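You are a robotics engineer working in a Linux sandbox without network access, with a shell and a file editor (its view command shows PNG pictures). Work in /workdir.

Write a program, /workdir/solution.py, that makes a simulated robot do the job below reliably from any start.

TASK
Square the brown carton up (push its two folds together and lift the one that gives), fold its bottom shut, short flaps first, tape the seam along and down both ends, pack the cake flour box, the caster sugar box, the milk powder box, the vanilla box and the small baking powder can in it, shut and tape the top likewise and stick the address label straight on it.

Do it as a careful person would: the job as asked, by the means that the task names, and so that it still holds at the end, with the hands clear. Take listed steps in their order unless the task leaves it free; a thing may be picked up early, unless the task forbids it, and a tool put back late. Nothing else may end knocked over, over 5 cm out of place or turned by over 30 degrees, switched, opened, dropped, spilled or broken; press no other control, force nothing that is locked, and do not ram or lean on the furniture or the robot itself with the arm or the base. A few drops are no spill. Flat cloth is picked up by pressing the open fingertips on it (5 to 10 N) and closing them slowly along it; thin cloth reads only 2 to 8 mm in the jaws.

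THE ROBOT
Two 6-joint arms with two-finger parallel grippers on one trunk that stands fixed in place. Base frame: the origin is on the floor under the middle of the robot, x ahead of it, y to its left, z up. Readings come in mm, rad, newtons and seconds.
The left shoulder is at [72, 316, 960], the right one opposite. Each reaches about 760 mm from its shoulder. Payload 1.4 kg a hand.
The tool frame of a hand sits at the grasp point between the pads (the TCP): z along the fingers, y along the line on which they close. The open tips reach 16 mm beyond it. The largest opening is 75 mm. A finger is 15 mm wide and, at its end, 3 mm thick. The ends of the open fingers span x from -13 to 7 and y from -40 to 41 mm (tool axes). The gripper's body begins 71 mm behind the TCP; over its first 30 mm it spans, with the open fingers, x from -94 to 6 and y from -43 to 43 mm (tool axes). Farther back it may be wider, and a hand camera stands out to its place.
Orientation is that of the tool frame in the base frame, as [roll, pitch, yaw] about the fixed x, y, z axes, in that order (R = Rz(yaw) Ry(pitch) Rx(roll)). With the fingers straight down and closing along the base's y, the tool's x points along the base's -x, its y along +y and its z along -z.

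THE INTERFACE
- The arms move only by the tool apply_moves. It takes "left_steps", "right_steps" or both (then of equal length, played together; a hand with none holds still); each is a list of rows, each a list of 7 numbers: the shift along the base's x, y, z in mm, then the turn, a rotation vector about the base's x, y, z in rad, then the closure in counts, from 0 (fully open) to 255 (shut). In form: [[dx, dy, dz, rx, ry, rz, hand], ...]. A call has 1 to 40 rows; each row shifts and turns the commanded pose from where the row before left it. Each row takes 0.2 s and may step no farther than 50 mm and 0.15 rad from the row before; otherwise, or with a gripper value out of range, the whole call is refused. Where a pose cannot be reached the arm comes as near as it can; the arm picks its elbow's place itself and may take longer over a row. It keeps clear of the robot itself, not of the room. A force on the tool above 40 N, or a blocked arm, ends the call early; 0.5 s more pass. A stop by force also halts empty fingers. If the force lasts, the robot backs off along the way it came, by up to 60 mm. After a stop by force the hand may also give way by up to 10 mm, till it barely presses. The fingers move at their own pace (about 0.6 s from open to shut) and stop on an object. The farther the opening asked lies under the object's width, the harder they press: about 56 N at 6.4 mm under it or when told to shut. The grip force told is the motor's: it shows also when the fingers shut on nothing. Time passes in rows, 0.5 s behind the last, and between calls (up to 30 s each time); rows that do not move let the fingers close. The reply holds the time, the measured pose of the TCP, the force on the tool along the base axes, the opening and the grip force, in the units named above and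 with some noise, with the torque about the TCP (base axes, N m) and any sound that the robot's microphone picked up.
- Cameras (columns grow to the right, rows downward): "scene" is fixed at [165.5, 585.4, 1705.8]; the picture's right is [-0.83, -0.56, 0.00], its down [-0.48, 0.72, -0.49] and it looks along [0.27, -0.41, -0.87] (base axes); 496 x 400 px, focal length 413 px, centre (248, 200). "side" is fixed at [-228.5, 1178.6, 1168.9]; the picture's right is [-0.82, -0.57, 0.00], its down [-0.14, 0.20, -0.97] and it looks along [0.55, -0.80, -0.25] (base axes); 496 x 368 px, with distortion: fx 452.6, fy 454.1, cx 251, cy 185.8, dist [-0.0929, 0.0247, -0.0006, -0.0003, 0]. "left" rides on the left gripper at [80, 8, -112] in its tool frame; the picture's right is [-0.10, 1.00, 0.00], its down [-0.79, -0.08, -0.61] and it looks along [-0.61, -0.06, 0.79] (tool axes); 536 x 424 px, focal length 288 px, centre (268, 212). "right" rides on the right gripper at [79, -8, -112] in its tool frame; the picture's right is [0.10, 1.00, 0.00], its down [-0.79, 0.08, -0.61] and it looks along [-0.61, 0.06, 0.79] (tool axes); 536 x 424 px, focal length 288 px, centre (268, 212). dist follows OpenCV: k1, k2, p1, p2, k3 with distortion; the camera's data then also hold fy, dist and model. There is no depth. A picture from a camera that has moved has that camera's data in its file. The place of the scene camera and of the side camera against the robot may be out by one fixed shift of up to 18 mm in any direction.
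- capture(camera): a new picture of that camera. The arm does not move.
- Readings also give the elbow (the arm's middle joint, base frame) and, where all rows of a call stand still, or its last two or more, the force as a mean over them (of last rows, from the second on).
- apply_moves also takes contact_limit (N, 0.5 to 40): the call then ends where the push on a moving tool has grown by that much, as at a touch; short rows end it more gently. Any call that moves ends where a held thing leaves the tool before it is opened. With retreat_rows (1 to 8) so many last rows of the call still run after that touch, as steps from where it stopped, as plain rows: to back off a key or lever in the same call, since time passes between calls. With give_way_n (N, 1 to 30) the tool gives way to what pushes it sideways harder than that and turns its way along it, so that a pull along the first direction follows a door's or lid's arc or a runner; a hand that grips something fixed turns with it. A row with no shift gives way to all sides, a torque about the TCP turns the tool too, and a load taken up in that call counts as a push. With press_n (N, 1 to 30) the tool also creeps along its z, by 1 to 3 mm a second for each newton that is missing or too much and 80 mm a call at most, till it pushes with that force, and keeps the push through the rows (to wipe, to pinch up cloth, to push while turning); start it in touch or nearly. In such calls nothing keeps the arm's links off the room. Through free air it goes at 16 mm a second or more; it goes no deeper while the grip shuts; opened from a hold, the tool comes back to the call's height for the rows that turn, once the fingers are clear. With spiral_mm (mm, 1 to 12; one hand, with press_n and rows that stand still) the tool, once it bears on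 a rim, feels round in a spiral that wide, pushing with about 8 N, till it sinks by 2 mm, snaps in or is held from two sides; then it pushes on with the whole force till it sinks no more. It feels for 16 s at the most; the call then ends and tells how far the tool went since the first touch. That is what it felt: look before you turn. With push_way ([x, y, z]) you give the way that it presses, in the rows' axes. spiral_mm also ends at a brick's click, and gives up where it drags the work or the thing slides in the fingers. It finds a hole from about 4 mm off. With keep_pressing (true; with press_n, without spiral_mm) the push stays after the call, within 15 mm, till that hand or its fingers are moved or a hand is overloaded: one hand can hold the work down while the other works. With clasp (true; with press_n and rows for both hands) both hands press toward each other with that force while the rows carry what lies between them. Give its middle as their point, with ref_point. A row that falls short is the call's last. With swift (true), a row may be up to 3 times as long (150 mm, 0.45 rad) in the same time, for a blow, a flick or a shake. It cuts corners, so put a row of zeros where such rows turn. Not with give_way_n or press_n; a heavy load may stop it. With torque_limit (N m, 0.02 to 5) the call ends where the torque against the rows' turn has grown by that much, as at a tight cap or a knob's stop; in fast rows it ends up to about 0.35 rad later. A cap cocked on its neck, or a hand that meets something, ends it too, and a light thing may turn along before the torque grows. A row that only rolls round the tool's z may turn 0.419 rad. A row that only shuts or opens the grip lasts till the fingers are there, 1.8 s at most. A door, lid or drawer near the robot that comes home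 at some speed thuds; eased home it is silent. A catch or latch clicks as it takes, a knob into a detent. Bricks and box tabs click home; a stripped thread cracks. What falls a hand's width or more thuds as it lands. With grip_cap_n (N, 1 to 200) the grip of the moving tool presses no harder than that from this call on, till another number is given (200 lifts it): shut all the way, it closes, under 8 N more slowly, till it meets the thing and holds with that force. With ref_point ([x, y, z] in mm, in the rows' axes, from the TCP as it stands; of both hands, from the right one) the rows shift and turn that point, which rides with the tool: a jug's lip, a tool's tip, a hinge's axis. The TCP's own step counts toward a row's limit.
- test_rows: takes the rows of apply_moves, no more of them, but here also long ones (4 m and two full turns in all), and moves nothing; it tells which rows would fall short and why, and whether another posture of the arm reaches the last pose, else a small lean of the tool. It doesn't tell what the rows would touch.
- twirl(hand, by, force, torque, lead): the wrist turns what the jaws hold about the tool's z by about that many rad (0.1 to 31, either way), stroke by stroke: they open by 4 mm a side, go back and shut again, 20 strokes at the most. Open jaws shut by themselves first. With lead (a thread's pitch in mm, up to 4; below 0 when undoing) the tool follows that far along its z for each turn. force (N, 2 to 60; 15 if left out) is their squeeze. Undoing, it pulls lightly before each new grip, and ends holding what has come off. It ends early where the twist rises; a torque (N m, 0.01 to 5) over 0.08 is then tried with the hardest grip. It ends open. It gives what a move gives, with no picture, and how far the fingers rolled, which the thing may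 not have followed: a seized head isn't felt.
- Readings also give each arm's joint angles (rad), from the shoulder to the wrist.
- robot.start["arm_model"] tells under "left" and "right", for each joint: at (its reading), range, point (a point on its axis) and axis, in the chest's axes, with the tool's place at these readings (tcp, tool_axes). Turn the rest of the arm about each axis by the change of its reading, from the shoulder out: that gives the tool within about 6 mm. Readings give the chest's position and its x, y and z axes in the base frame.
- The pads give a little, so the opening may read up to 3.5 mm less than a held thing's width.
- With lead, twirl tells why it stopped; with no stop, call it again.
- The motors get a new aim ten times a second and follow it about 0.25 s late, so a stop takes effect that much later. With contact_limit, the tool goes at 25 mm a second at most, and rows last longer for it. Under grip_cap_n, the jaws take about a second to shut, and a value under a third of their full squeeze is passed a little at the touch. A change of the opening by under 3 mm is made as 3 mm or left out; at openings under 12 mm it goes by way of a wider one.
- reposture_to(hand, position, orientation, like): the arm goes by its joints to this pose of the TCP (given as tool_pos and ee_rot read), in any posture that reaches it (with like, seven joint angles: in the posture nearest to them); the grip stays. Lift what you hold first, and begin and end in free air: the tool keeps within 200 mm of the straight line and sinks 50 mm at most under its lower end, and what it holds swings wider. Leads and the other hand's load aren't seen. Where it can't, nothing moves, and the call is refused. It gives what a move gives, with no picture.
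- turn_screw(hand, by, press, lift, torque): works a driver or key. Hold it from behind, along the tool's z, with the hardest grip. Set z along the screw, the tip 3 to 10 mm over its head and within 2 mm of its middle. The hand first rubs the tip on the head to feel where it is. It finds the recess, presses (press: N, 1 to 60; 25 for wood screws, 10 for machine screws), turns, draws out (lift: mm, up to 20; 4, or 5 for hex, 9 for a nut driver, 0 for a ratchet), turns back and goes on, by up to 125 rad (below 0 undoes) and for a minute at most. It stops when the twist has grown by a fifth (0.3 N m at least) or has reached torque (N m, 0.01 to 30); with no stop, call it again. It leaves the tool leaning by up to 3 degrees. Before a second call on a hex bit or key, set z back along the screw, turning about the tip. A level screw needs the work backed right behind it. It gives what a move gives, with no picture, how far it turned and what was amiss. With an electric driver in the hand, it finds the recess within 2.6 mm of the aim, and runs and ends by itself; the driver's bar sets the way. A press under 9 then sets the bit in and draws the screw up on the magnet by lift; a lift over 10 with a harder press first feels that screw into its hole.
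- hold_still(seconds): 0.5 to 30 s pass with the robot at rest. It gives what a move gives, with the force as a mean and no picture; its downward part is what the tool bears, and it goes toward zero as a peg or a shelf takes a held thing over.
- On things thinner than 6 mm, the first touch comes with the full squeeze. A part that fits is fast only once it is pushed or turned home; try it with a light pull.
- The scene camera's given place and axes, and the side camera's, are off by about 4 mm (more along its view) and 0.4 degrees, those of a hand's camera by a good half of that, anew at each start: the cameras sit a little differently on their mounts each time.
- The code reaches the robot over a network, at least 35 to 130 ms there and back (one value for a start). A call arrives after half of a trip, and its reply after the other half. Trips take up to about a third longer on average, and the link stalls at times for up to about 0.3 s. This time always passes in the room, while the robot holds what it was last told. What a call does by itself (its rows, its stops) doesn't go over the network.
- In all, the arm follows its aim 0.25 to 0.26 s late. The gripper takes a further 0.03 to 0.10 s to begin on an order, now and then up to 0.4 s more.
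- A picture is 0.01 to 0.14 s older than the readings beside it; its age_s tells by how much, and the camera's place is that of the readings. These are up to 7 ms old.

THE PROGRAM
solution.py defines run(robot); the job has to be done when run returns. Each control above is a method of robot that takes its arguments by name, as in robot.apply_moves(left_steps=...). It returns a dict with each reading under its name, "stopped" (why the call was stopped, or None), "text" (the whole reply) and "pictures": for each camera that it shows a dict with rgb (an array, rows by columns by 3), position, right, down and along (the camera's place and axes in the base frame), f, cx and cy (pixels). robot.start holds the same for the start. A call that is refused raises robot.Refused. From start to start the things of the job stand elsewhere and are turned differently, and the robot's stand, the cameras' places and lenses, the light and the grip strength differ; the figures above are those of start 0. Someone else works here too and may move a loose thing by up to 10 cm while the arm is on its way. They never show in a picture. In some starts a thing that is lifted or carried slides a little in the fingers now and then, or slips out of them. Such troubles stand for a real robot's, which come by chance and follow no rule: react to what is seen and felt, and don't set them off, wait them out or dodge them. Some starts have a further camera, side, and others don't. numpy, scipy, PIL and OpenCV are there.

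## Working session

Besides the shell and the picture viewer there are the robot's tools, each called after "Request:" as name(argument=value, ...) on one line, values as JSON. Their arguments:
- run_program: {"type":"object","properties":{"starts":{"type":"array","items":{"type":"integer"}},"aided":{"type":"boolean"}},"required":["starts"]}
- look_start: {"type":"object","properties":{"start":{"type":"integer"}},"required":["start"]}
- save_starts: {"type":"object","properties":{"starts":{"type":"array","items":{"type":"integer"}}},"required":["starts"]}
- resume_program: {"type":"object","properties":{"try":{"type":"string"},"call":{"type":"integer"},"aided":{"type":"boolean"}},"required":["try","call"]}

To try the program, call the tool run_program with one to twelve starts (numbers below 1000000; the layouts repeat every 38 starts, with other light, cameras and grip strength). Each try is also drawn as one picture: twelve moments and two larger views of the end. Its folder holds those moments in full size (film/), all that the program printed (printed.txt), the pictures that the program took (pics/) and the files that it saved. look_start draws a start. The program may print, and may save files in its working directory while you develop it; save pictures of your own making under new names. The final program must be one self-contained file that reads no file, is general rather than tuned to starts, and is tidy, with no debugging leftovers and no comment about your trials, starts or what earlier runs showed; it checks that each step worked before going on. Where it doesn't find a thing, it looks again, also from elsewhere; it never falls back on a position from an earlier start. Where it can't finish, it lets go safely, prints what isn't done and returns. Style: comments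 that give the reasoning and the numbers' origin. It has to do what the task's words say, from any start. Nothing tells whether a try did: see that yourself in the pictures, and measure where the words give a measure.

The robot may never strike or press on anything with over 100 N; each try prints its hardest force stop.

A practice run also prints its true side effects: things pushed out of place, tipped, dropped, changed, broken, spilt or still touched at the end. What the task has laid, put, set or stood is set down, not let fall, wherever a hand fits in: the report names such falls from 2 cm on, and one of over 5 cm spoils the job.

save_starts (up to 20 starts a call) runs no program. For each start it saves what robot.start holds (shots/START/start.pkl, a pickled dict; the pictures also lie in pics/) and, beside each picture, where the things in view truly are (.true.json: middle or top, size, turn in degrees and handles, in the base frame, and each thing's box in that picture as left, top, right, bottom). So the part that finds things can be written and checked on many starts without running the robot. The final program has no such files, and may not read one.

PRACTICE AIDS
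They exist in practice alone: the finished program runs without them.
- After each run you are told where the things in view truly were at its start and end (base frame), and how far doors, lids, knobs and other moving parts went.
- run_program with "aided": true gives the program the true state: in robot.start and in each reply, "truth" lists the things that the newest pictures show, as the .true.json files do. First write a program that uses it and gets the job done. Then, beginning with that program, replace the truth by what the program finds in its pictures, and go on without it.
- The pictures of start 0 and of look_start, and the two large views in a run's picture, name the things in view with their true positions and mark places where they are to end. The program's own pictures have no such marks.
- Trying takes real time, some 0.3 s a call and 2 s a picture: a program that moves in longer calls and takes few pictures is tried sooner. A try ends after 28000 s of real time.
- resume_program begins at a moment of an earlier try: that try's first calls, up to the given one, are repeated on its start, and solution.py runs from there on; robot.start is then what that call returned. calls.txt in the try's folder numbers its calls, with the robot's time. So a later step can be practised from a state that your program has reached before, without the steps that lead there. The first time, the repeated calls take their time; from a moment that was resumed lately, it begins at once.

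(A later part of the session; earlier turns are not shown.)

View /workdir/v/a.png

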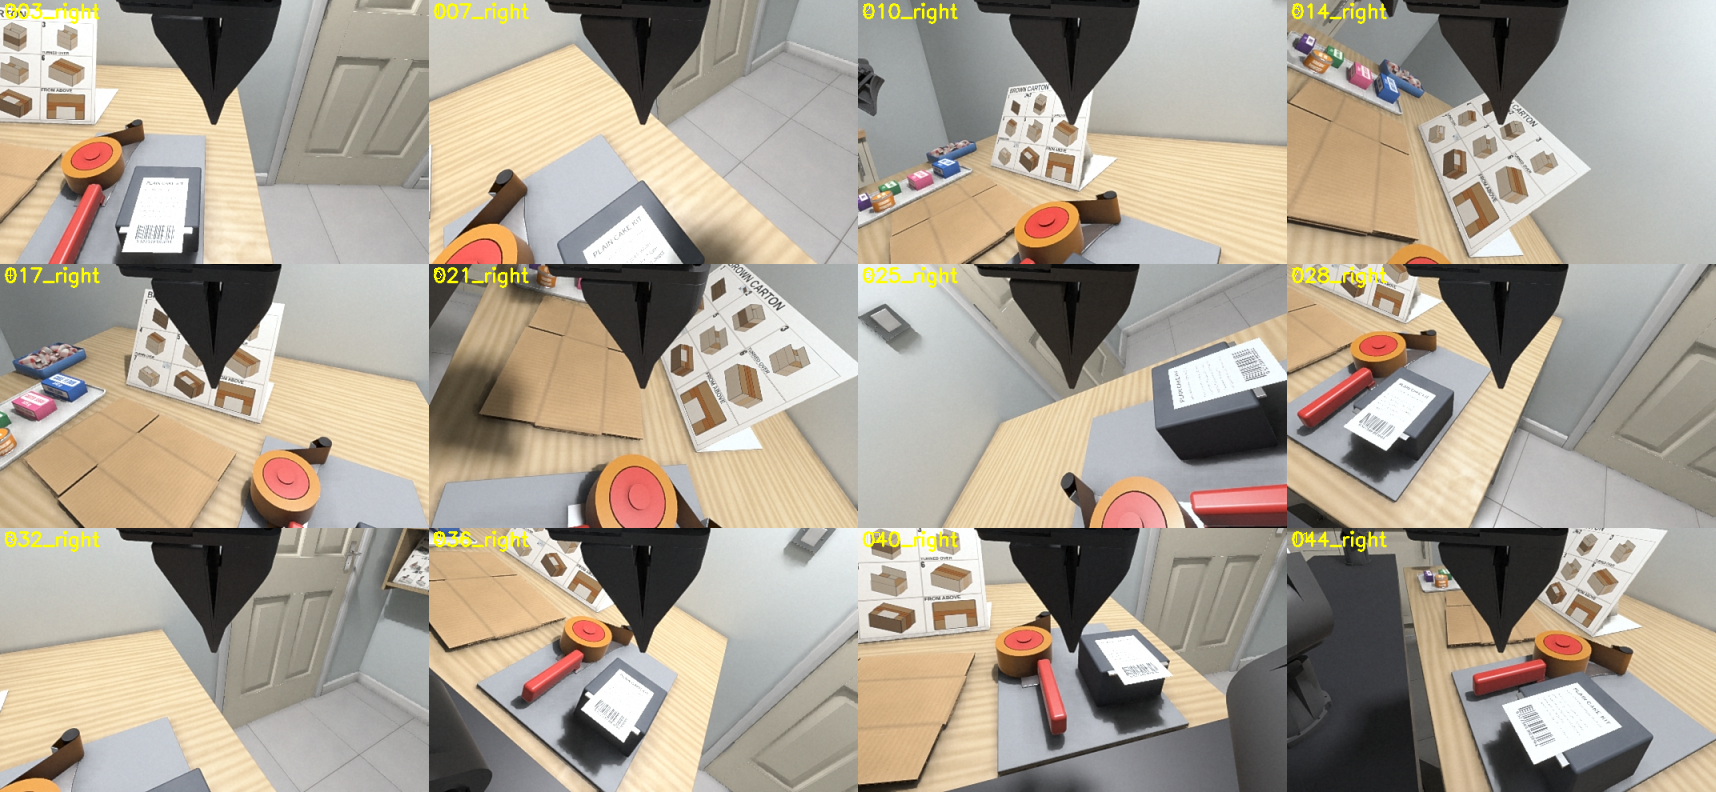

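```bash
cd /workdir; ls runs/102_start287/film runs/102_start287/pics | head -90 | tr '\n' ' '; cat runs/102_start287/printed.txt | head -20; sed -n 1,40p runs/102_start287/moves.txt | cut -c1-220
```

```text
runs/102_start287/film: 00_0s.png 01_30s.png 02_84s.png 03_110s.png 04_129s.png 05_176s.png 06_229s.png 07_330s.png 08_438s.png 09_587s.png 10_704s.png 11_881s.png  runs/102_start287/pics: 000_left.json 000_left.png 000_right.json 000_right.png 000_scene.json 000_scene.png 000_side.json 000_side.png 002_left.json 002_left.png 003_right.json 003_right.png 005_left.json 005_left.png 006_right.json 006_right.png 009_left.json 009_left.png 010_right.json 010_right.png 012_left.json 012_left.png 013_right.json 013_right.png 016_left.json 016_left.png 017_right.json 017_right.png 019_left.json 019_left.png 020_right.json 020_right.png 023_left.json 023_left.png 024_right.json 024_right.png 026_left.json 026_left.png 028_right.json 028_right.png 030_left.json 030_left.png 031_right.json 031_right.png 035_left.json 035_left.png 039_right.json 039_right.png 045_right.json 045_right.png 059_right.json 059_right.png 065_left.json 065_left.png 066_right.json 066_right.png 094_left.json 094_left.png 095_right.json 095_right.png 100_left.json 100_left.png 101_right.json 101_right.png 131_left.json 131_left.png 132_right.json 132_right.png 136_left.json 136_left.png 137_right.json 137_right.png 141_left.json 141_left.png 142_right.json 1 swing:4  l[ 243  420 1058] e[0 0 2] r[0 0 0] F[-1  1 -2] w0.0 r[ 240 -420 1058] e[-2  0  2] r[-1 -1  0] F[ 0  1 -2] w0.0
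4 swing:4  l[357 400 983] e[ 3 -2 -2] r[0 0 0] F[-3 -1 -2] w0.0 r[ 358 -401  985] e[3 0 0] r[0 0 0] F[-3  1 -3] w0.0
7 swing:4  l[ 349  389 1009] e[ 0 -1 -2] r[0 0 0] F[3 2 1] w0.0 r[ 347 -389 1011] e[-2  0  0] r[0 0 0] F[ 2 -1  1] w0.0
10 swing:4  l[344 223 995] e[1 0 3] r[0 0 0] F[2 1 2] w0.0 r[ 343 -223  994] e[0 0 2] r[0 0 0] F[1 0 2] w0.0
13 swing:4  l[ 297  147 1067] e[0 0 1] r[0 0 0] F[-2  3 -3] w0.0 r[ 297 -147 1066] e[-1  1  0] r[0 0 0] F[-2 -3 -3] w0.0
16 swing:4  l[378 184 986] e[ 1 -2  1] r[0 0 0] F[-1 -1  2] w0.0 r[ 378 -185  985] e[ 1  1 -1] r[0 0 0] F[0 0 2] w0.0
19 swing:4  l[390 226 970] e[ 1 -1  2] r[0 0 0] F[ 2 -2  2] w0.0 r[ 390 -228  969] e[ 1 -1  0] r[0 0 0] F[2 2 2] w0.0
22 swing:4  l[ 266  519 1034] e[ 0 -1 -1] r[0 0 0] F[-2 -3 -3] w0.0 r[ 265 -520 1035] e[-1  0  1] r[0 0 0] F[-2  3 -3] w0.0
25 swing:4  l[ 338  387 1047] e[1 2 0] r[0 0 0] F[3 1 3] w0.0 r[ 336 -387 1047] e[-1 -1  0] r[0 0 0] F[ 2 -1  3] w0.0
28 look_round:35  l[353 159 948] e[ 0  2 -1] r[0 1 1] F[0 1 2] w0.0 r[ 337 -472  975] e[-1  0 -1] r[ 0  0 -1] F[2 0 2] w0.0
31 look_round:35  l[339 472 975] e[ 1  0 -1] r[ 0  0 -1] F[3 2 2] w0.0 r[ 361 -192  983] e[-1 -1 -1] r[0 0 0] F[-4  0 -2] w0.0
35 grip_gun:3  r[ 490 -334  832] e[ 2 -1  0] r[ 0 -1  0] F[-5  0  0] w50.1
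39 grip_gun:5  r[ 487 -334  787] e[-1 -1 -5] r[ 0  1 -1] F[0 1 1] w50.1
42 grip_gun:7  r[ 485 -335  762] e[-2 -2 -1] r[0 0 0] F[0 0 2] w50.1
44 slide_gun:6  r[ 551 -299  762] e[-3 -1  0] r[-1  0  1] F[-7  0 -1] w21.8
46 release_gun:3  r[ 565 -298  850] e[11  0  8] r[-1 -3  0] F[ 0 -1 -1] w49.8
47 release_gun:4  r[ 441 -366  999] e[-1  0  0] r[ 0  0 -2] F[3 0 2] w49.8
51 open_folds:22  l[476 169 805] e[-1  1 -1] r[1 1 0] F[1 0 1] w0.0 r[ 465 -229  804] e[-5 -1 -4] r[-1  1  0] F[1 0 1] w7.9
56 open_folds:23  l[469 163 762] e[0 0 1] r[ 0 -1  0] F[-1 -1  2] w0.0 r[ 466 -218  766] e[4 1 1] r[ 0 -1  0] F[0 0 2] w7.9
59 open_folds:26  l[471 163 741] e[2 0 2] r[0 0 0] F[-3  0  3] w0.0 r[ 460 -218  745] e[-2  0  2] r[0 0 0] F[-2 -1  4] w7.9
60 open_folds:38  r[ 464 -210  748] e[2 0 3] r[0 0 0] F[ 1 -1 -2] w7.9
61 open_folds:38  r[ 465 -211  745] e[ 3 -1  3] r[ 0 -1 -1] F[-2 -1  5] w7.9
62 open_folds:38  r[ 464 -204  746] e[ 2 -2  1] r[ 0 -1 -1] F[ 3 -1 -2] w7.9
63 open_folds:42  l[471 160 741] e[ 0 -3  3] r[-1  0  0] F[-4  5  6] w0.0 r[ 468 -204  745] e[4 0 4] r[ 0 -1 -1] F[-2 -3  2] w7.8
64 open_folds:42  l[472 160 741] e[ 1 -3  3] r[-1  0  0] F[-3  9  3] w0.0 r[ 469 -204  745] e[5 0 3] r[ 0 -1 -1] F[-1 -7 -1] w7.5
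65 open_folds:51  l[476 159 741] e[ 3 -1  5] r[-1 -1  0] F[-4 16  2] w0.0 r[ 471 -204  753] e[ 2 -1  3] r[ 0  0 -1] F[  0 -14  -2] w7.0
66 open_folds:51  l[479 157 741] e[ 7 -2  5] r[-1 -1  1] F[-3 21  1] w0.0 r[ 473 -203  768] e[ 5 -1  5] r[ 0  0 -1] F[ -1 -19   0] w6.8
67 open_folds:51  l[480 157 741] e[ 8 -3  5] r[-1 -1  1] F[-3 19  1] w0.0 r[ 474 -198  788] e[5 0 6] r[ 0 -1 -1] F[ -2 -17   1] w7.0
68 open_folds:51  l[480 157 741] e[ 7 -3  6] r[-1 -1  0] F[-3 12  0] w0.0 r[ 474 -190  807] e[5 0 6] r[ 1 -1 -1] F[ -1 -11   1] w7.3
69 open_folds:51  l[481 157 743] e[ 0 -2  1] r[-1  0  0] F[0 3 1] w0.0 r[ 469 -189  815] e[-1  2  0] r[0 0 0] F[-1 -1  1] w7.8
70 relax:2  l[484 158 744] e[3 0 1] r[0 0 0] F[-4  3  1] w0.0 r[ 471 -190  815] e[ 2 -1  0] r[0 0 0] F[-2 -1  0] w7.8
72 back_off:7  l[456 174 807] e[-5 -2  0] r[-1  1 -1] F[ 3 -1 -2] w0.0
75 back_off:7  r[ 472 -183  884] e[3 6 0] r[ 2 -1  1] F[-1  0 -2] w7.9
77 find_lying:1  l[351  26 994] e[ 3 -4  0] r[-1  0  0] F[ 0  1 -2] w0.0 r[ 383 -126  995] e[2 2 1] r[1 0 0] F[ 0  0 -2] w7.9
81 open_folds:22  l[485 181 807] e[-1  2 -1] r[1 1 1] F[0 0 1] w0.0 r[ 472 -204  805] e[-3 -2 -6] r[-1  1  0] F[ 0 -1  2] w7.9
86 open_folds:23  l[483 178 766] e[-3 -1  0] r[-1  0  0] F[1 0 3] w0.0 r[ 478 -202  773] e[2 0 3] r[ 1 -1  0] F[0 1 3] w7.9
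89 open_folds:26  l[487 180 743] e[1 1 0] r[0 0 0] F[-4 -1  2] w0.0 r[ 475 -204  748] e[ 0 -1  1] r[0 0 0] F[-2  1  3] w7.9
90 open_folds:38  r[ 476 -194  749] e[0 1 1] r[0 0 0] F[ 0 -1 -1] w7.9
91 open_folds:38  r[ 476 -185  750] e[0 0 1] r[0 0 0] F[-3  0  2] w7.9
92 open_folds:42  l[490 179 742] e[ 3 -2  2] r[0 0 0] F[-3  2  3] w0.0 r[ 477 -183  749] e[1 2 4] r[ 0  0 -1] F[-3 -4  2] w7.8
```

```bash
cd /workdir; cat rp.sh; python3 -c "
import cv2,numpy as np
ims=[cv2.imread(f'runs/102_start287/film/{n}.png') for n in ('03_110s','04_129s','05_176s','06_229s')]
print(ims[0].shape)
ims=[cv2.resize(i[40:330,0:330],None,fx=2,fy=2) for i in ims]
cv2.imwrite('v/a.png',np.vstack([np.hstack(ims[:2]),np.hstack(ims[2:])]))
"; sed -n 88,112p runs/102_start287/calls.txt; sed -n 41,62p runs/102_start287/moves.txt | cut -c1-220
```

```text
# replay and wait for the end: rp.sh run [force]
cd /workdir; export OPENBLAS_NUM_THREADS=1; python3 rep.py "$@" 2>&1 | cat
(400, 640, 3)
88 164.0 s apply_moves
89 165.4 s apply_moves
90 166.6 s apply_moves
91 167.7 s apply_moves
92 168.7 s apply_moves
93 169.6 s apply_moves
94 170.6 s apply_moves
95 171.6 s apply_moves
96 172.7 s apply_moves
97 173.9 s apply_moves
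98 176.0 s apply_moves
99 177.9 s apply_moves
100 180.6 s apply_moves
101 181.6 s apply_moves
102 186.5 s apply_moves
103 187.4 s apply_moves
104 189.0 s apply_moves
105 190.2 s apply_moves
106 193.3 s apply_moves
107 205.9 s hold_still
108 209.4 s apply_moves
109 213.7 s apply_moves
110 215.1 s apply_moves
111 215.1 s capture
112 215.2 s capture
93 open_folds:42  l[491 179 742] e[ 4 -2  2] r[ 0 -1  0] F[-2  7  1] w0.0 r[ 477 -183  749] e[1 1 3] r[ 0  0 -1] F[-1 -8  0] w7.3
94 open_folds:51  l[497 178 742] e[ 6 -1  4] r[ 0 -1  1] F[-3 14  3] w0.0 r[ 479 -183  755] e[1 0 1] r[ 0  0 -1] F[ -3 -15  -2] w7.0
95 open_folds:51  l[501 177 744] e[10 -2  6] r[ 0 -1  1] F[-4 18  2] w0.0 r[ 482 -181  773] e[5 1 5] r[ 1  0 -1] F[  0 -18   1] w6.9
96 open_folds:51  l[502 177 745] e[11 -2  7] r[-1 -1  1] F[-2 16  1] w0.0 r[ 482 -174  794] e[5 4 9] r[ 1 -1 -1] F[  0 -15   1] w7.2
97 open_folds:51  l[503 176 746] e[12 -2  8] r[-1 -2  1] F[-1 12  0] w0.0 r[ 481 -163  815] e[ 4  7 10] r[ 2 -1  0] F[ -1 -12   1] w7.5
98 open_folds:51  l[502 176 746] e[11 -3  9] r[-1 -1  1] F[-2  4  0] w0.0 r[ 468 -130  844] e[-10  10  -6] r[1 2 1] F[-1 -4 -2] w7.8
99 open_folds:51  l[503 178 745] e[12 -1  8] r[ 0 -2  1] F[-1  2  0] w0.0 r[473 -84 879] e[-6  1 -6] r[0 2 0] F[ 0 -4 -2] w7.9
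100 open_folds:51  l[503 179 744] e[12  1  7] r[ 0 -2  1] F[-2  4  0] w0.0 r[479 -25 878] e[ -3 -17 -14] r[-2  2 -2] F[-3 -7  2] w7.6
101 square_up:9  l[502 225 782] e[10 11 -4] r[ 2 -2  2] F[-1  1 -1] w0.0
102 square_up:10  l[506  38 928] e[ 0 -1 -3] r[0 0 0] F[-5  3 -2] w0.0
104 square_up:13  l[503  43 897] e[-3  1  2] r[0 0 0] F[-1  0  3] w0.0
105 square_up:15  r[486 -77 935] e[6 0 3] r[ 1 -1 -1] F[ 0  0 -2] w7.9
106 square_up:16  l[503 131 837] e[ -6   4 -10] r[1 1 0] F[ 2 -1  1] w0.0
108 square_up:18  l[510  28 942] e[ 4 -1  1] r[ 0 -1  0] F[-6  4 -2] w0.0
109 find_lying:1  l[ 348   93 1041] e[1 0 1] r[0 0 0] F[ 2 -2  3] w0.0 r[ 415  -65 1046] e[5 1 3] r[ 1 -1 -1] F[-5 -2 -4] w7.9
113 find_lying:1  l[ 344  217 1093] e[-1 -1  2] r[-1  0  2] F[ 2 -2  4] w0.0 r[ 299   -6 1101] e[-2 -1  2] r[0 0 2] F[3 2 4] w0.0
117 find_lying:1  l[ 333    1 1060] e[-1  1 -2] r[ 1  0 -1] F[-2  4 -4] w0.0 r[ 474 -130 1053] e[-1 -1  0] r[ 0  1 -1] F[-5 -1 -4] w0.0
121 relax:2  l[ 335    0 1063] e[ 0 -2  1] r[0 0 0] F[ 0  2 -2] w0.0 r[ 477 -130 1055] e[ 1 -1  0] r[0 0 0] F[-3 -1 -1] w0.0
122 find_lying:1  l[ 348   92 1039] e[ 0 -1 -1] r[0 0 0] F[ 3 -5  4] w0.0 r[ 416  -65 1044] e[5 1 1] r[ 0 -1  0] F[-2 -1 -1] w0.0
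126 find_lying:1  l[ 344  217 1091] e[-1 -1  0] r[0 0 0] F[ 2 -1  3] w0.0 r[ 300   -5 1102] e[-1  0  2] r[0 0 1] F[3 2 4] w0.0
130 find_lying:1  l[ 334    3 1061] e[ 0  2 -1] r[ 1  0 -1] F[-3  4 -4] w0.0 r[ 475 -130 1055] e[ 0 -1  1] r[ 0  0 -1] F[-5 -1 -3] w0.0
134 relax:2  l[ 337    2 1064] e[ 1 -1  2] r[0 0 0] F[-1  2 -1] w0.0 r[ 477 -131 1056] e[ 1 -1  1] r[0 0 0] F[-5 -1 -4] w0.0
```

View /workdir/v/a.png

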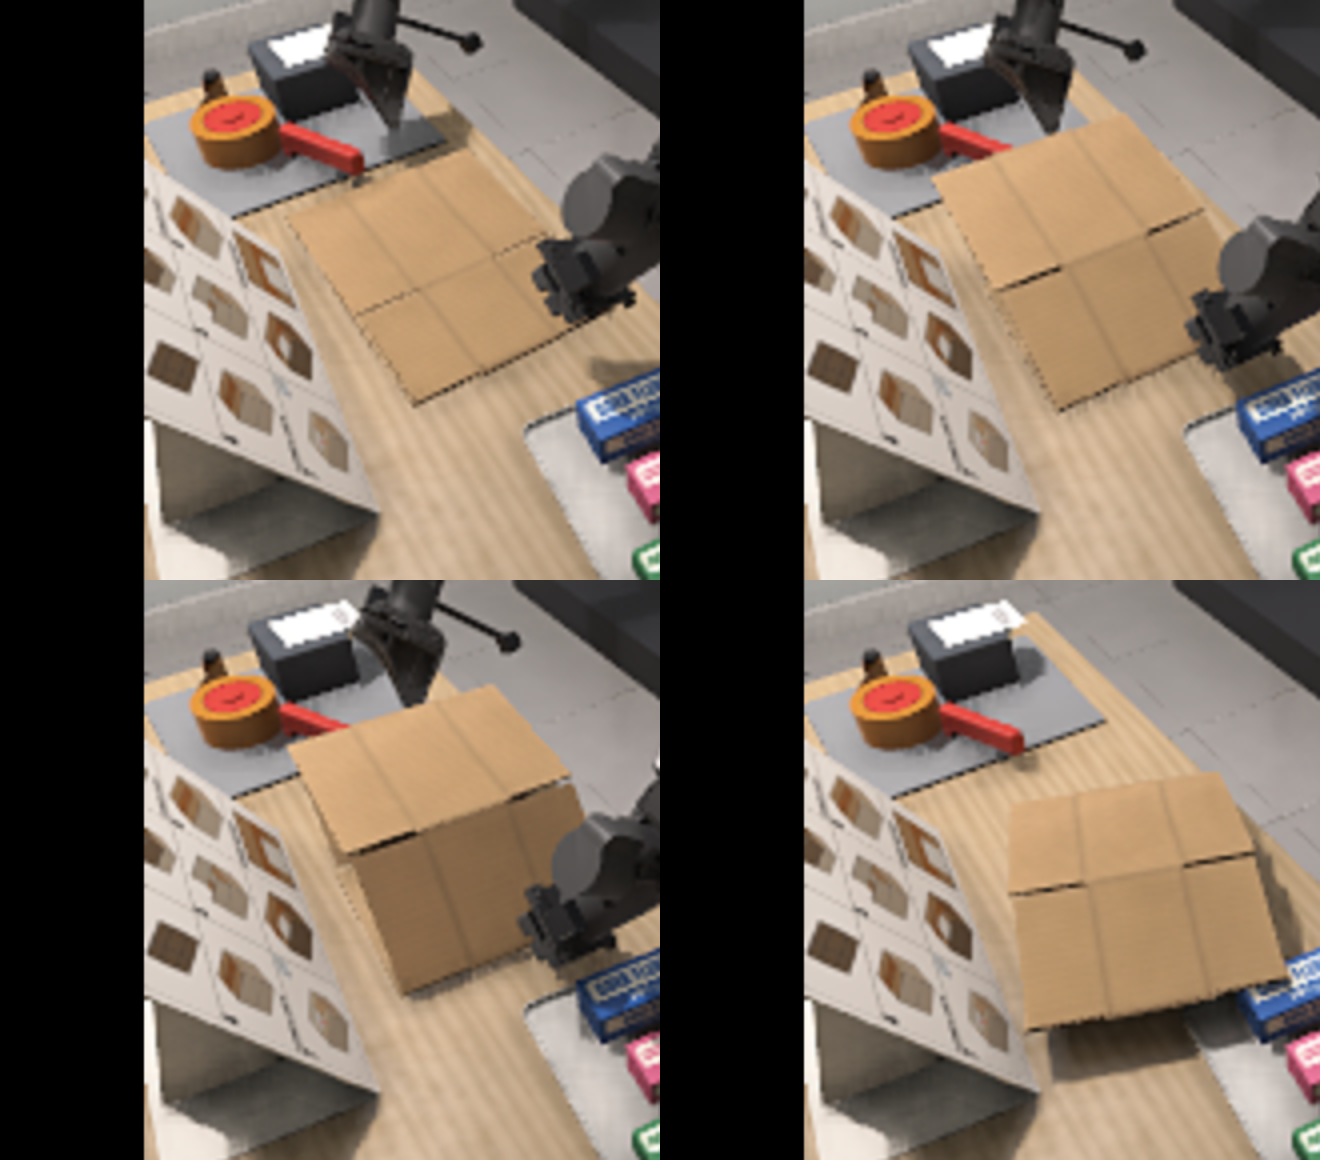

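Request:
save_starts(starts=[286,287])

```text
shots/286: start.pkl, pics/000_scene.true.json, pics/000_right.true.json, pics/000_left.true.json, pics/000_side.true.json
shots/287: start.pkl, pics/000_scene.true.json, pics/000_right.true.json, pics/000_left.true.json, pics/000_side.true.json
```

```bash
cd /workdir; cat src/c_sight.py; cat src/e_things.py; cat rep.py | head -70
```

```text
# ----------------------------------------------------------------------------------------------
# Seeing: a thing of known shape is laid over the pictures so that its edges fall on theirs.
# ----------------------------------------------------------------------------------------------
# The twelve edges of a unit cube: their ends, and the normals of the two faces that meet there.
CUBE_FACES = np.array([[a * u, b * v] for u, v in ((Y, Z), (Z, X), (X, Y)) for a, b in product((-1, 1), repeat=2)])
CUBE_ENDS = np.array([[(u + v + s * cross(u, v)) / 2 for s in (-1, 1)] for u, v in CUBE_FACES])
SURE = 0.45    # of a fit's merit, which runs from 0 to 1; chance gives up to 0.4 or so


def box_edges(boxes):
    return (np.vstack([box.p + (CUBE_ENDS * box.size) @ box.R.T for box in boxes] + [np.zeros((0, 2, 3))]),
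            np.vstack([CUBE_FACES @ box.R.T for box in boxes] + [np.zeros((0, 2, 3))]))


def ring_edges(middle, radius, facing):
    """A level circle as edges of some 6 mm; facing is 1 for a top's rim and -1 for a foot's."""
    count = int(radius)
    angles = np.linspace(0, 2 * np.pi, count + 1)
    out = np.column_stack([np.cos(angles), np.sin(angles), 0 * angles])
    rim = middle + radius / np.cos(np.pi / count) * out
    return np.stack([rim[:-1], rim[1:]], 1), np.stack([(out[:-1] + out[1:]) / 2, np.tile(facing * Z, (count, 1))], 1)


class Thing:
    """A rigid thing. In its own axes: boxes and rings that show as edges, and boxes for its bulk.

    A coloured one has paint: its hue (degrees), its least saturation, and points that show them.
    """

    paint = None
    spread = (10, 10, 3, 0, 0, 6)    # how far a first guess of its figures (see changed) may be off
    faintest = SURE                  # the merit that will do for the best fit of a wide search from several sides

    def __init__(self, p, parts=(), rings=(), bulk=None, paint=None):
        self.p, self.R, self.parts, self.bulk, self.paint = vec(*p), np.eye(3), parts, bulk or parts, paint
        self.own_edges = [np.vstack(rows) for rows in zip(box_edges(parts), *(ring_edges(*ring) for ring in rings))]

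    pose = property(lambda self: (self.p, self.R))

    def but(self, **changes):
        other = copy(self)
        vars(other).update(changes)
        return other

    def at(self, p, R):
        return self.but(p=p, R=R)

    def changed(self, by):
        """Shifted by the first three figures (mm) and turned by the next three (degrees)."""
        return self.at(self.p + by[:3], turned(np.radians(by[3:6])) @ self.R)

    def placed(self, boxes):
        return [Box(self.p + self.R @ box.p, self.R @ box.R, box.size) for box in boxes]

    def boxes(self):
        return self.placed(self.bulk)

    def solids(self):
        return self.placed(self.parts)

    def edges(self):
        return self.p + self.own_edges[0] @ self.R.T, self.own_edges[1] @ self.R.T

    def variants(self):
        return [self]

    def matched(self, views, others):
        return fitted(self, self.spread, views, others)

    def refined(self, views, corrected, others):
        return self, corrected


def crossed(starts, ends, boxes):
    """Which of the straight lines from starts to ends touch one of the boxes."""
    if not boxes:
        return np.zeros(len(starts), bool)
    axes, half = np.array([box.R for box in boxes]), np.array([box.size for box in boxes])[:, None] / 2
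    start, way = (starts - np.array([box.p for box in boxes])[:, None]) @ axes, (ends - starts) @ axes + 1e-9
    low, high = (-half - start) / way, (half - start) / way
    enter, leave = np.minimum(low, high).max(2), np.maximum(low, high).min(2)
    return ((enter < leave) & (leave > 0) & (enter < 1)).any(0)


class Spots:
    """Points along a thing's edges, step mm apart, but for edges that lie flush with another face."""

    def __init__(self, thing, step=8.0, only=None):
        ends, faces = thing.edges()
        counts = np.round(np.linalg.norm(ends[:, 1] - ends[:, 0], axis=1) / step + 0.05).astype(int)
        counts = np.maximum(counts, np.linalg.norm(ends[:, 1] - ends[:, 0], axis=1) > 5)
        if only is not None:
            counts *= np.isin(np.arange(len(counts)), only)
        edge = np.repeat(np.arange(len(counts)), counts)
        share = (np.arange(len(edge)) - (np.cumsum(counts) - counts)[edge] + 0.5) / counts[edge]
        points, self.solids = ends[edge, 0] + share[:, None] * (ends[edge, 1] - ends[edge, 0]), thing.solids()
        beyond = [points + 1.2 * faces[edge, k] - 0.6 * faces[edge, 1 - k] for k in (0, 1)]
        kept = ~(crossed(beyond[0], beyond[0], self.solids) | crossed(beyond[1], beyond[1], self.solids))
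        self.edge, self.share, self.points, self.faces = edge[kept], share[kept, None], points[kept], faces[edge[kept]]
        self.along = ends[self.edge, 1] - ends[self.edge, 0]
        self.along /= np.linalg.norm(self.along, axis=1, keepdims=True)

    def on(self, thing):
        """The same points, on the thing as changed."""
        ends = thing.edges()[0][self.edge]
        return ends[:, 0] + self.share * (ends[:, 1] - ends[:, 0])

    def unhidden(self, view, others):
        facing = np.einsum("nki,ni->nk", self.faces, view.p - self.points).max(1) > 0
        return facing & ~crossed(self.points + 0.4 * self.faces.sum(1), view.p, self.solids + others)

    def seen(self, view, others):
        """The numbers of the points that a picture shows, their pixels, and the edges' normals there."""
        pixels = view.project(self.points)
        which = np.flatnonzero(view.shows(pixels) & self.unhidden(view, others))
        along = view.project(self.points[which] + self.along[which]) - pixels[which]
        return which, pixels[which], along[:, ::-1] * [-1, 1] / (np.linalg.norm(along, axis=1, keepdims=True) + 1e-9)


def edge_strength(gradients, normals):
    """How clear an edge with these normals is (0 to 1); the table's grain makes about 0.02 a pixel."""
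    x, y = normals[..., :1], normals[..., 1:]
    across, along = gradients[..., :3] * x + gradients[..., 3:] * y, gradients[..., 3:] * x - gradients[..., :3] * y
    steep = np.maximum(np.linalg.norm(across, axis=-1) - 1.5 * np.linalg.norm(along, axis=-1), 0)
    return steep / (steep + 0.035)


def nearest_edges(view, pixels, normals, reach):
    """For each pixel, how far along its normal the likeliest edge within about reach lies, and its strength."""
    offsets = np.arange(-np.ceil(2 * reach) - 1, np.ceil(2 * reach) + 1.1, 0.5 if reach < 2 else 1)
    lines, along = pixels[:, None] + offsets[:, None] * normals[:, None], normals[:, None, ::-1] * [-1, 1]
    strength = edge_strength(sum(view.gradients_at(lines + k * along) for k in (-2, 0, 2)) / 3, normals[:, None])
    before, here, after = strength[:, :-2], strength[:, 1:-1], strength[:, 2:]
    peaks = here * (here >= before) * (here > after)
    best = np.arange(len(pixels)), (peaks * np.exp(-0.5 * (offsets[1:-1] / reach) ** 2)).argmax(1)
    between_steps = (after - before)[best] / np.maximum(2 * (2 * here - before - after)[best], 1e-6)
    return offsets[1:-1][best[1]] + np.clip(between_steps, -0.5, 0.5) * (offsets[1] - offsets[0]), peaks[best]


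def support(thing, views, others, only=None, reach=1.2):
    """The summed strength of the pictures' edges that lie on the thing's, and the number of points seen."""
    spots, total, count = Spots(thing, only=only), 0.0, 0
    for view in views:
        _, pixels, normals = spots.seen(view, others)
        if len(pixels):
            offset, strength = nearest_edges(view, pixels, normals, reach)
            total, count = total + strength @ np.exp(-0.5 * (offset / reach) ** 2), count + len(pixels)
    return total, count


def edge_equations(thing, free, views, others, reach):
    """Normal matrix and gradient of the edges' misfit, over the thing's free figures and the cameras' poses."""
    spots, count = Spots(thing), int(free.sum())
    slopes = np.stack([spots.on(thing.changed(0.1 * one)) - spots.points for one in np.eye(len(free))[free]], 2) / 0.1
    matrix, gradient = np.zeros((count + 6 * len(views),) * 2), np.zeros(count + 6 * len(views))
    for i, view in enumerate(views):
        which, pixels, normals = spots.seen(view, others)
        if len(which):
            offset, strength = nearest_edges(view, pixels, normals, reach)
            by_point, by_camera = (np.einsum("nk,nki->ni", normals, s) for s in pixel_slopes(view, spots.points[which]))
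            rows = np.hstack([np.einsum("ni,nij->nj", by_point, slopes[which]), by_camera])
            weight = strength / (1 + (offset / reach) ** 2) / reach ** 2
            mine = np.r_[:count, count + 6 * i:count + 6 * i + 6]
            matrix[np.ix_(mine, mine)] += rows.T * weight @ rows
            gradient[mine] -= rows.T @ (weight * offset)
    return matrix, gradient


def fitted(thing, spread, views, others, reaches=(4, 3, 3, 2, 2, 1.5, 1.2, 1, 1)):
    """The thing moved onto the edges, and the pictures' poses with the play that this shows.

    spread tells by how much each of the thing's figures may be off.
    """
    spread = np.asarray(spread, float)
    free, views = spread > 0, [copy(view) for view in views]
    stiffness = block_diag(np.diag(spread[free] ** -2), *(np.linalg.inv(view.doubt) for view in views))
    moved, count = np.zeros(len(stiffness)), int(free.sum())
    for reach in reaches:
        matrix, gradient = edge_equations(thing, free, views, others, reach)
        step = -np.linalg.solve(matrix + stiffness, gradient + stiffness @ moved)
        moved += step
        thing = thing.changed(np.eye(len(free))[free].T @ step[:count])
        for view, own in zip(views, step[count:].reshape(-1, 6)):
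            view.p, view.R = view.p + own[:3], turned(own[3:]) @ view.R
    return thing, views


# For a thing close to a hand, seen by its camera: what counts is its place relative to the hand.
ON_HAND, CLOSE_REACHES = np.diag(np.repeat([0.3, 0.001], 3) ** 2), (8, 6, 4, 3, 3, 2, 2, 1.5, 1.2, 1)


def paint_shown(thing, view, shifts=np.zeros((1, 3))):
    """For each shift, how far the picture has the thing's colour where it would then be (0 to 1)."""
    if thing.paint is None:
        return np.zeros(len(shifts))
    hue, saturation, points = thing.paint
    return view.coloured(view.project(thing.p + points @ thing.R.T + shifts[:, None]), hue, saturation).mean(1)


def likeliest(thing, views, shifts, turns, count):
    """The best few, with their scores, of all places that a thing takes by these shifts and turns (degrees) about the upright."""
    scores, seen = np.zeros((2, len(turns), len(shifts)))
    for k, turn in enumerate(turns):
        turned_thing = thing.changed(vec(0, 0, 0, 0, 0, turn))
        spots = Spots(turned_thing, 14.0)
        for view in views:
            which = spots.unhidden(view, [])
            pixels = view.project(spots.points[which] + shifts[:, None])
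            middle = spots.points[which] + shifts.mean(0)
            along = view.project(middle + spots.along[which]) - view.project(middle)
            scores[k] += view.near_edges(pixels, np.arctan2(along[:, 1], along[:, 0])).sum(1)
            scores[k] += 0.6 * len(middle) * paint_shown(turned_thing, view, shifts)
            seen[k] += view.shows(pixels).sum(1)
    # Else clutter that is in many pictures would outscore the thing where it is in few.
    scores /= seen + len(spots.points)
    found = []
    for _ in range(count):
        k, j = np.unravel_index(scores.argmax(), scores.shape)
        found.append((scores[k, j], thing.changed(np.r_[shifts[j], 0, 0, turns[k]])))
        scores[np.ix_(np.abs(turns - turns[k]) < 7, np.linalg.norm(shifts - shifts[j], axis=1) < 14)] = -np.inf
    return found


def grid(ahead, across, step):
    """Level shifts of up to so many mm ahead or back, and to either side."""
    return np.array(list(product(*(step * np.arange(-int(far / step), int(far / step) + 1) for far in (ahead, across)), [0.0])))


def merit(thing, views, others):
    """How well the pictures bear a thing out; little in view counts as little."""
    total, seen = np.transpose([support(thing, [view], others) for view in views])
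    colour = seen @ [paint_shown(thing, view)[0] for view in views]
    return (total.sum() if thing.paint is None else 0.6 * total.sum() + 0.7 * colour) / (seen.sum() + 15)


def found(thing, views, others, shifts, turns, count=3):
    """The best fit from among the likeliest places, and its merit."""
    guesses = [guess for variant in thing.variants()
               for guess in likeliest(variant, views, shifts, np.asarray(turns, float), count)]
    fits = [guess.matched(views, others) for _, guess in sorted(guesses, key=lambda pair: -pair[0])[:count]]
    best, corrected = max(fits, key=lambda fit: merit(*fit, others))
    best, corrected = best.refined(views, corrected, others)
    return best, merit(best, corrected, others)


def stays(thing, views, others):
    """Whether a thing is still in its place.

    Shifted along its edges it keeps much of its merit, so other places are tried too.
    """
    here, shifts = merit(*fitted(thing, (2, 2, 2, 0, 0, 1), views, others), others), grid(104, 104, 8)
    if not 0.18 < here < SURE:
        return here >= SURE
    guesses = likeliest(thing, views, shifts[np.linalg.norm(shifts, axis=1) > 15], vec(-6, 0, 6), 2)
    fits = [fitted(guess, (5, 5, 2, 0, 0, 3), views, others, (4, 3, 2, 1.5, 1.2, 1)) for _, guess in guesses]
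    return all(merit(*fit, others) < here + 0.04 or np.linalg.norm(fit[0].p - thing.p) < 13 for fit in fits)
# ----------------------------------------------------------------------------------------------
# The other things, with sizes as measured in pictures. All start at the middle of where they may be.
# ----------------------------------------------------------------------------------------------
TRAY_FLOOR, BOARD_TOP = TABLE + 4, TABLE + 8
FLOUR, SUGAR, MILK, VANILLA, CAN = "cake flour box", "caster sugar box", "milk powder box", "vanilla box", "baking powder can"


def block(middle, *size):
    return Box(middle, np.eye(3), size)


def packet(hue, *size):
    """A box on the tray. Its faces bear white labels, so its colour shows near their rims."""
    rim = np.array([(x, y, 0.5) for x, y in product((-0.46, -0.2, 0.2, 0.46), (-0.43, 0.43))]) * size
    return Thing((450, 420, TRAY_FLOOR + size[2] / 2), [block(0 * Z, *size)], paint=(hue, 0.15, rim))


GOODS = {FLOUR: packet(219, 110, 55, 40), SUGAR: packet(341, 90, 50, 35), MILK: packet(135, 70, 45, 30),
         VANILLA: packet(274, 75, 30, 28),
         # Of the can, the borders of the orange on its lid and side show best.
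         CAN: Thing((450, 420, TRAY_FLOOR + 20), (), [(20 * Z, 20.5, 1), (13 * Z, 24.6, -1), (-16 * Z, 24.6, -1)],
                    [block(0 * Z, 50, 50, 40)], (28, 0.42, np.array(list(product((-10, 10), (-10, 10), (-5, 10))))))}
TRAY = Thing((430, 390, TABLE + 6), [block(0 * Z, 220, 320, 12)])
BOARD = Thing((470, -390, TABLE + 4), [block(0 * Z, 340, 280, 8)])
LEAFLET = Thing((660, 60, TABLE), [Box(rot(Y, 30) @ vec(1, 0, 148.5), rot(Y, 30), (2, 420, 297))],
                bulk=[Box(rot(Y, 30) @ vec(20, 0, 148.5), rot(Y, 30), (40, 420, 297))])
TABLE_EDGE = Thing((290, 0, TABLE), [block(0 * Z, 0.2, 900, 0.2)])
FEEDER = Thing((420, -450, BOARD_TOP + 37), [block(0 * Z, 107, 119, 73)])
LABEL_LENGTH, LABEL_WIDTH = 114.0, 76.0
# Its glaring white looks larger than it is, and so nearer: the label's height is not left to the fit.
LABEL = Thing((390, -450, BOARD_TOP + 75), [block(0 * Z, LABEL_LENGTH, LABEL_WIDTH, 0.4)]).but(spread=(10, 10, 0, 0, 0, 6))
# The tape gun lies on its side: x from the handle to the roller, z up. Tape runs from the roll over the roller.
ROLL, ROLLER, HANDLE = vec(35.5, 9.3, 0), vec(142, -50, 0), vec(-87.5, -17, 0)
GUN = Thing((480, -300, BOARD_TOP + 29), [block(HANDLE, 127, 21, 28)],
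            [(ROLL + 23.7 * Z, 53, 1), (ROLL + 23.7 * Z, 37.4, 1), (ROLLER + 24 * Z, 12, 1)],
            [block(HANDLE, 127, 22, 28), block(ROLL, 100, 100, 58), block(vec(115, -38, 0), 78, 48, 56)],
            (0, 0.3, np.array([ROLL + vec(x, y, 24) for x, y in product((-18, 18), repeat=2)]
                              + [HANDLE + vec(x, 0, 10) for x in (-50, -17, 17, 50)])))


def flat_carton():
    """The carton as it comes: bottom flaps toward the robot, the end walls risen by 2 degrees."""
    return Carton(vec(450, 20, TABLE + CARD + WIDE / 2 * sind(2)), np.column_stack([Y, -Z, -X]), 2.0)


def bulk_of(things, but):
    return [box for name, thing in things.items() if name != but for box in thing.boxes()]
# replay of a self-contained run from its saved pictures: the arms go where aimed, pictures come as recorded
import sys,os,glob,json,pickle,importlib.util,time
import numpy as np
np.set_printoptions(precision=1,suppress=True,linewidth=170)
import dev, sol
from dev import brief, bare, where, MER
from sol import *
dev.MOVES=open("/dev/null","w")
class End(Exception): pass
TRIAL=[]
stays0=sol.stays
def _stays(*a):
    # try the computed verdict in a child; if the recorded pictures then don't follow, take the other one
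    v=stays0(*a)
    if TRIAL: os.write(TRIAL[0],b'k'); TRIAL.clear()
    r,w=os.pipe(); sys.stdout.flush()
    if os.fork()==0: os.close(r); TRIAL[:]=w,3; return v
    os.close(w)
    if os.read(r,1): os._exit(0)
    print('   (flipped verdict at %d to %s)'%(J.link.n,not v)); return not v
sol.stays=_stays
class Link:
    def __init__(s,run):
        s.dir=glob.glob(f'/workdir/runs/{run}*')[0]; n=s.dir.split('start')[-1]
        s.start=pickle.load(open(f'/workdir/shots/{n}/start.pkl','rb')); s.truth={}; s.last={}; s.n=0; s.clock=0
        s.files=sorted((int(os.path.basename(f).split('_')[0]),f) for f in glob.glob(s.dir+'/pics/*.png')); s.files=[f for f in s.files if f[0]]
        s.mount={}
        for h in SIDE:
            a=Arm(h,s.start); v=View(s.start['pictures'][h]); p,R=a.read_pose; s.mount[h]=R.T@(v.p-p),R.T@v.R
    def hold_still(s,seconds): pass
    def peek(s,hand):
        if not s.files: raise End('no more pictures')
        n,f=s.files[0]
        if hand not in os.path.basename(f) and TRIAL: os._exit(3)
        if hand not in os.path.basename(f): raise End('diverged at %s, wanted %s'%(f,hand))
        d=json.load(open(f[:-3]+'json')); d['rgb']=cv2.imread(f)[...,::-1]; return d
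    def capture(s,camera):
        d=s.peek(camera); s.n=s.files.pop(0)[0]; return dict(pictures={camera:d})
class Rep(Job):
    def send(s,rows,**k):
        for h in rows:
            a=s.arm[h]; a.grip=rows[h][-1][2]; a.command=rows[h][-1][:2]; a.q=a.reading_for(a.aim); a.read_pose=pose_at(h,a.q); a.width=75*(1-a.grip/255)
            if a.held is not None and len(a.held)>4 and a.grip==SHUT: a.width=40 if h==LEFT else 22*(TAPE_GUN not in s.things)
        s.heard='rip'
    def settle(s,*a,**k): pass
    def restate(s,a): a.astray=False
    def look(s,h):
        v=View(s.link.peek(h)); a=s.arm[h]; m=s.link.mount[h]; R=v.R@m[1].T; a.read_pose=v.p-R@m[0],R; a.q=joints_for(h,*a.read_pose)[0]
        e=np.linalg.norm(a.pose()[0]-a.aim[0])
        if e>25 and s.things: print('   (pose off %.0f at %d)'%(e,s.link.files[0][0]))
        if TRIAL:
            if e>90: os._exit(3)
            TRIAL[1]-=1
            if TRIAL[1]<0: os.write(TRIAL[0],b'k'); TRIAL.clear()
        return Job.look(s,h)
PHYS=('fingers missed','not on the folds','slipped','did not give','did not go down','ran off','caught the feeder')
FORCE={}
def _require(good,t):
    f=sys._getframe(1).f_code.co_name
    if any(w in str(t) for w in PHYS):
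        for (lo,hi),w in list(FORCE.items()):
            if w in t and lo<=J.link.n<=hi: del FORCE[lo,hi]; raise Trouble(t)
    elif not good: raise Trouble(t)
sol.require=_require; sol.has_gun=lambda a:True; sol.has_good=lambda j,n:not any(lo<=j.link.n<=hi and 'missed it' in w for (lo,hi),w in LOST.items())
LOST={}
def forced(name):
    f0=getattr(sol,name)
    def f(job,*a):
        r=f0(job,*a)
        for (lo,hi),w in list(FORCE.items()):
```

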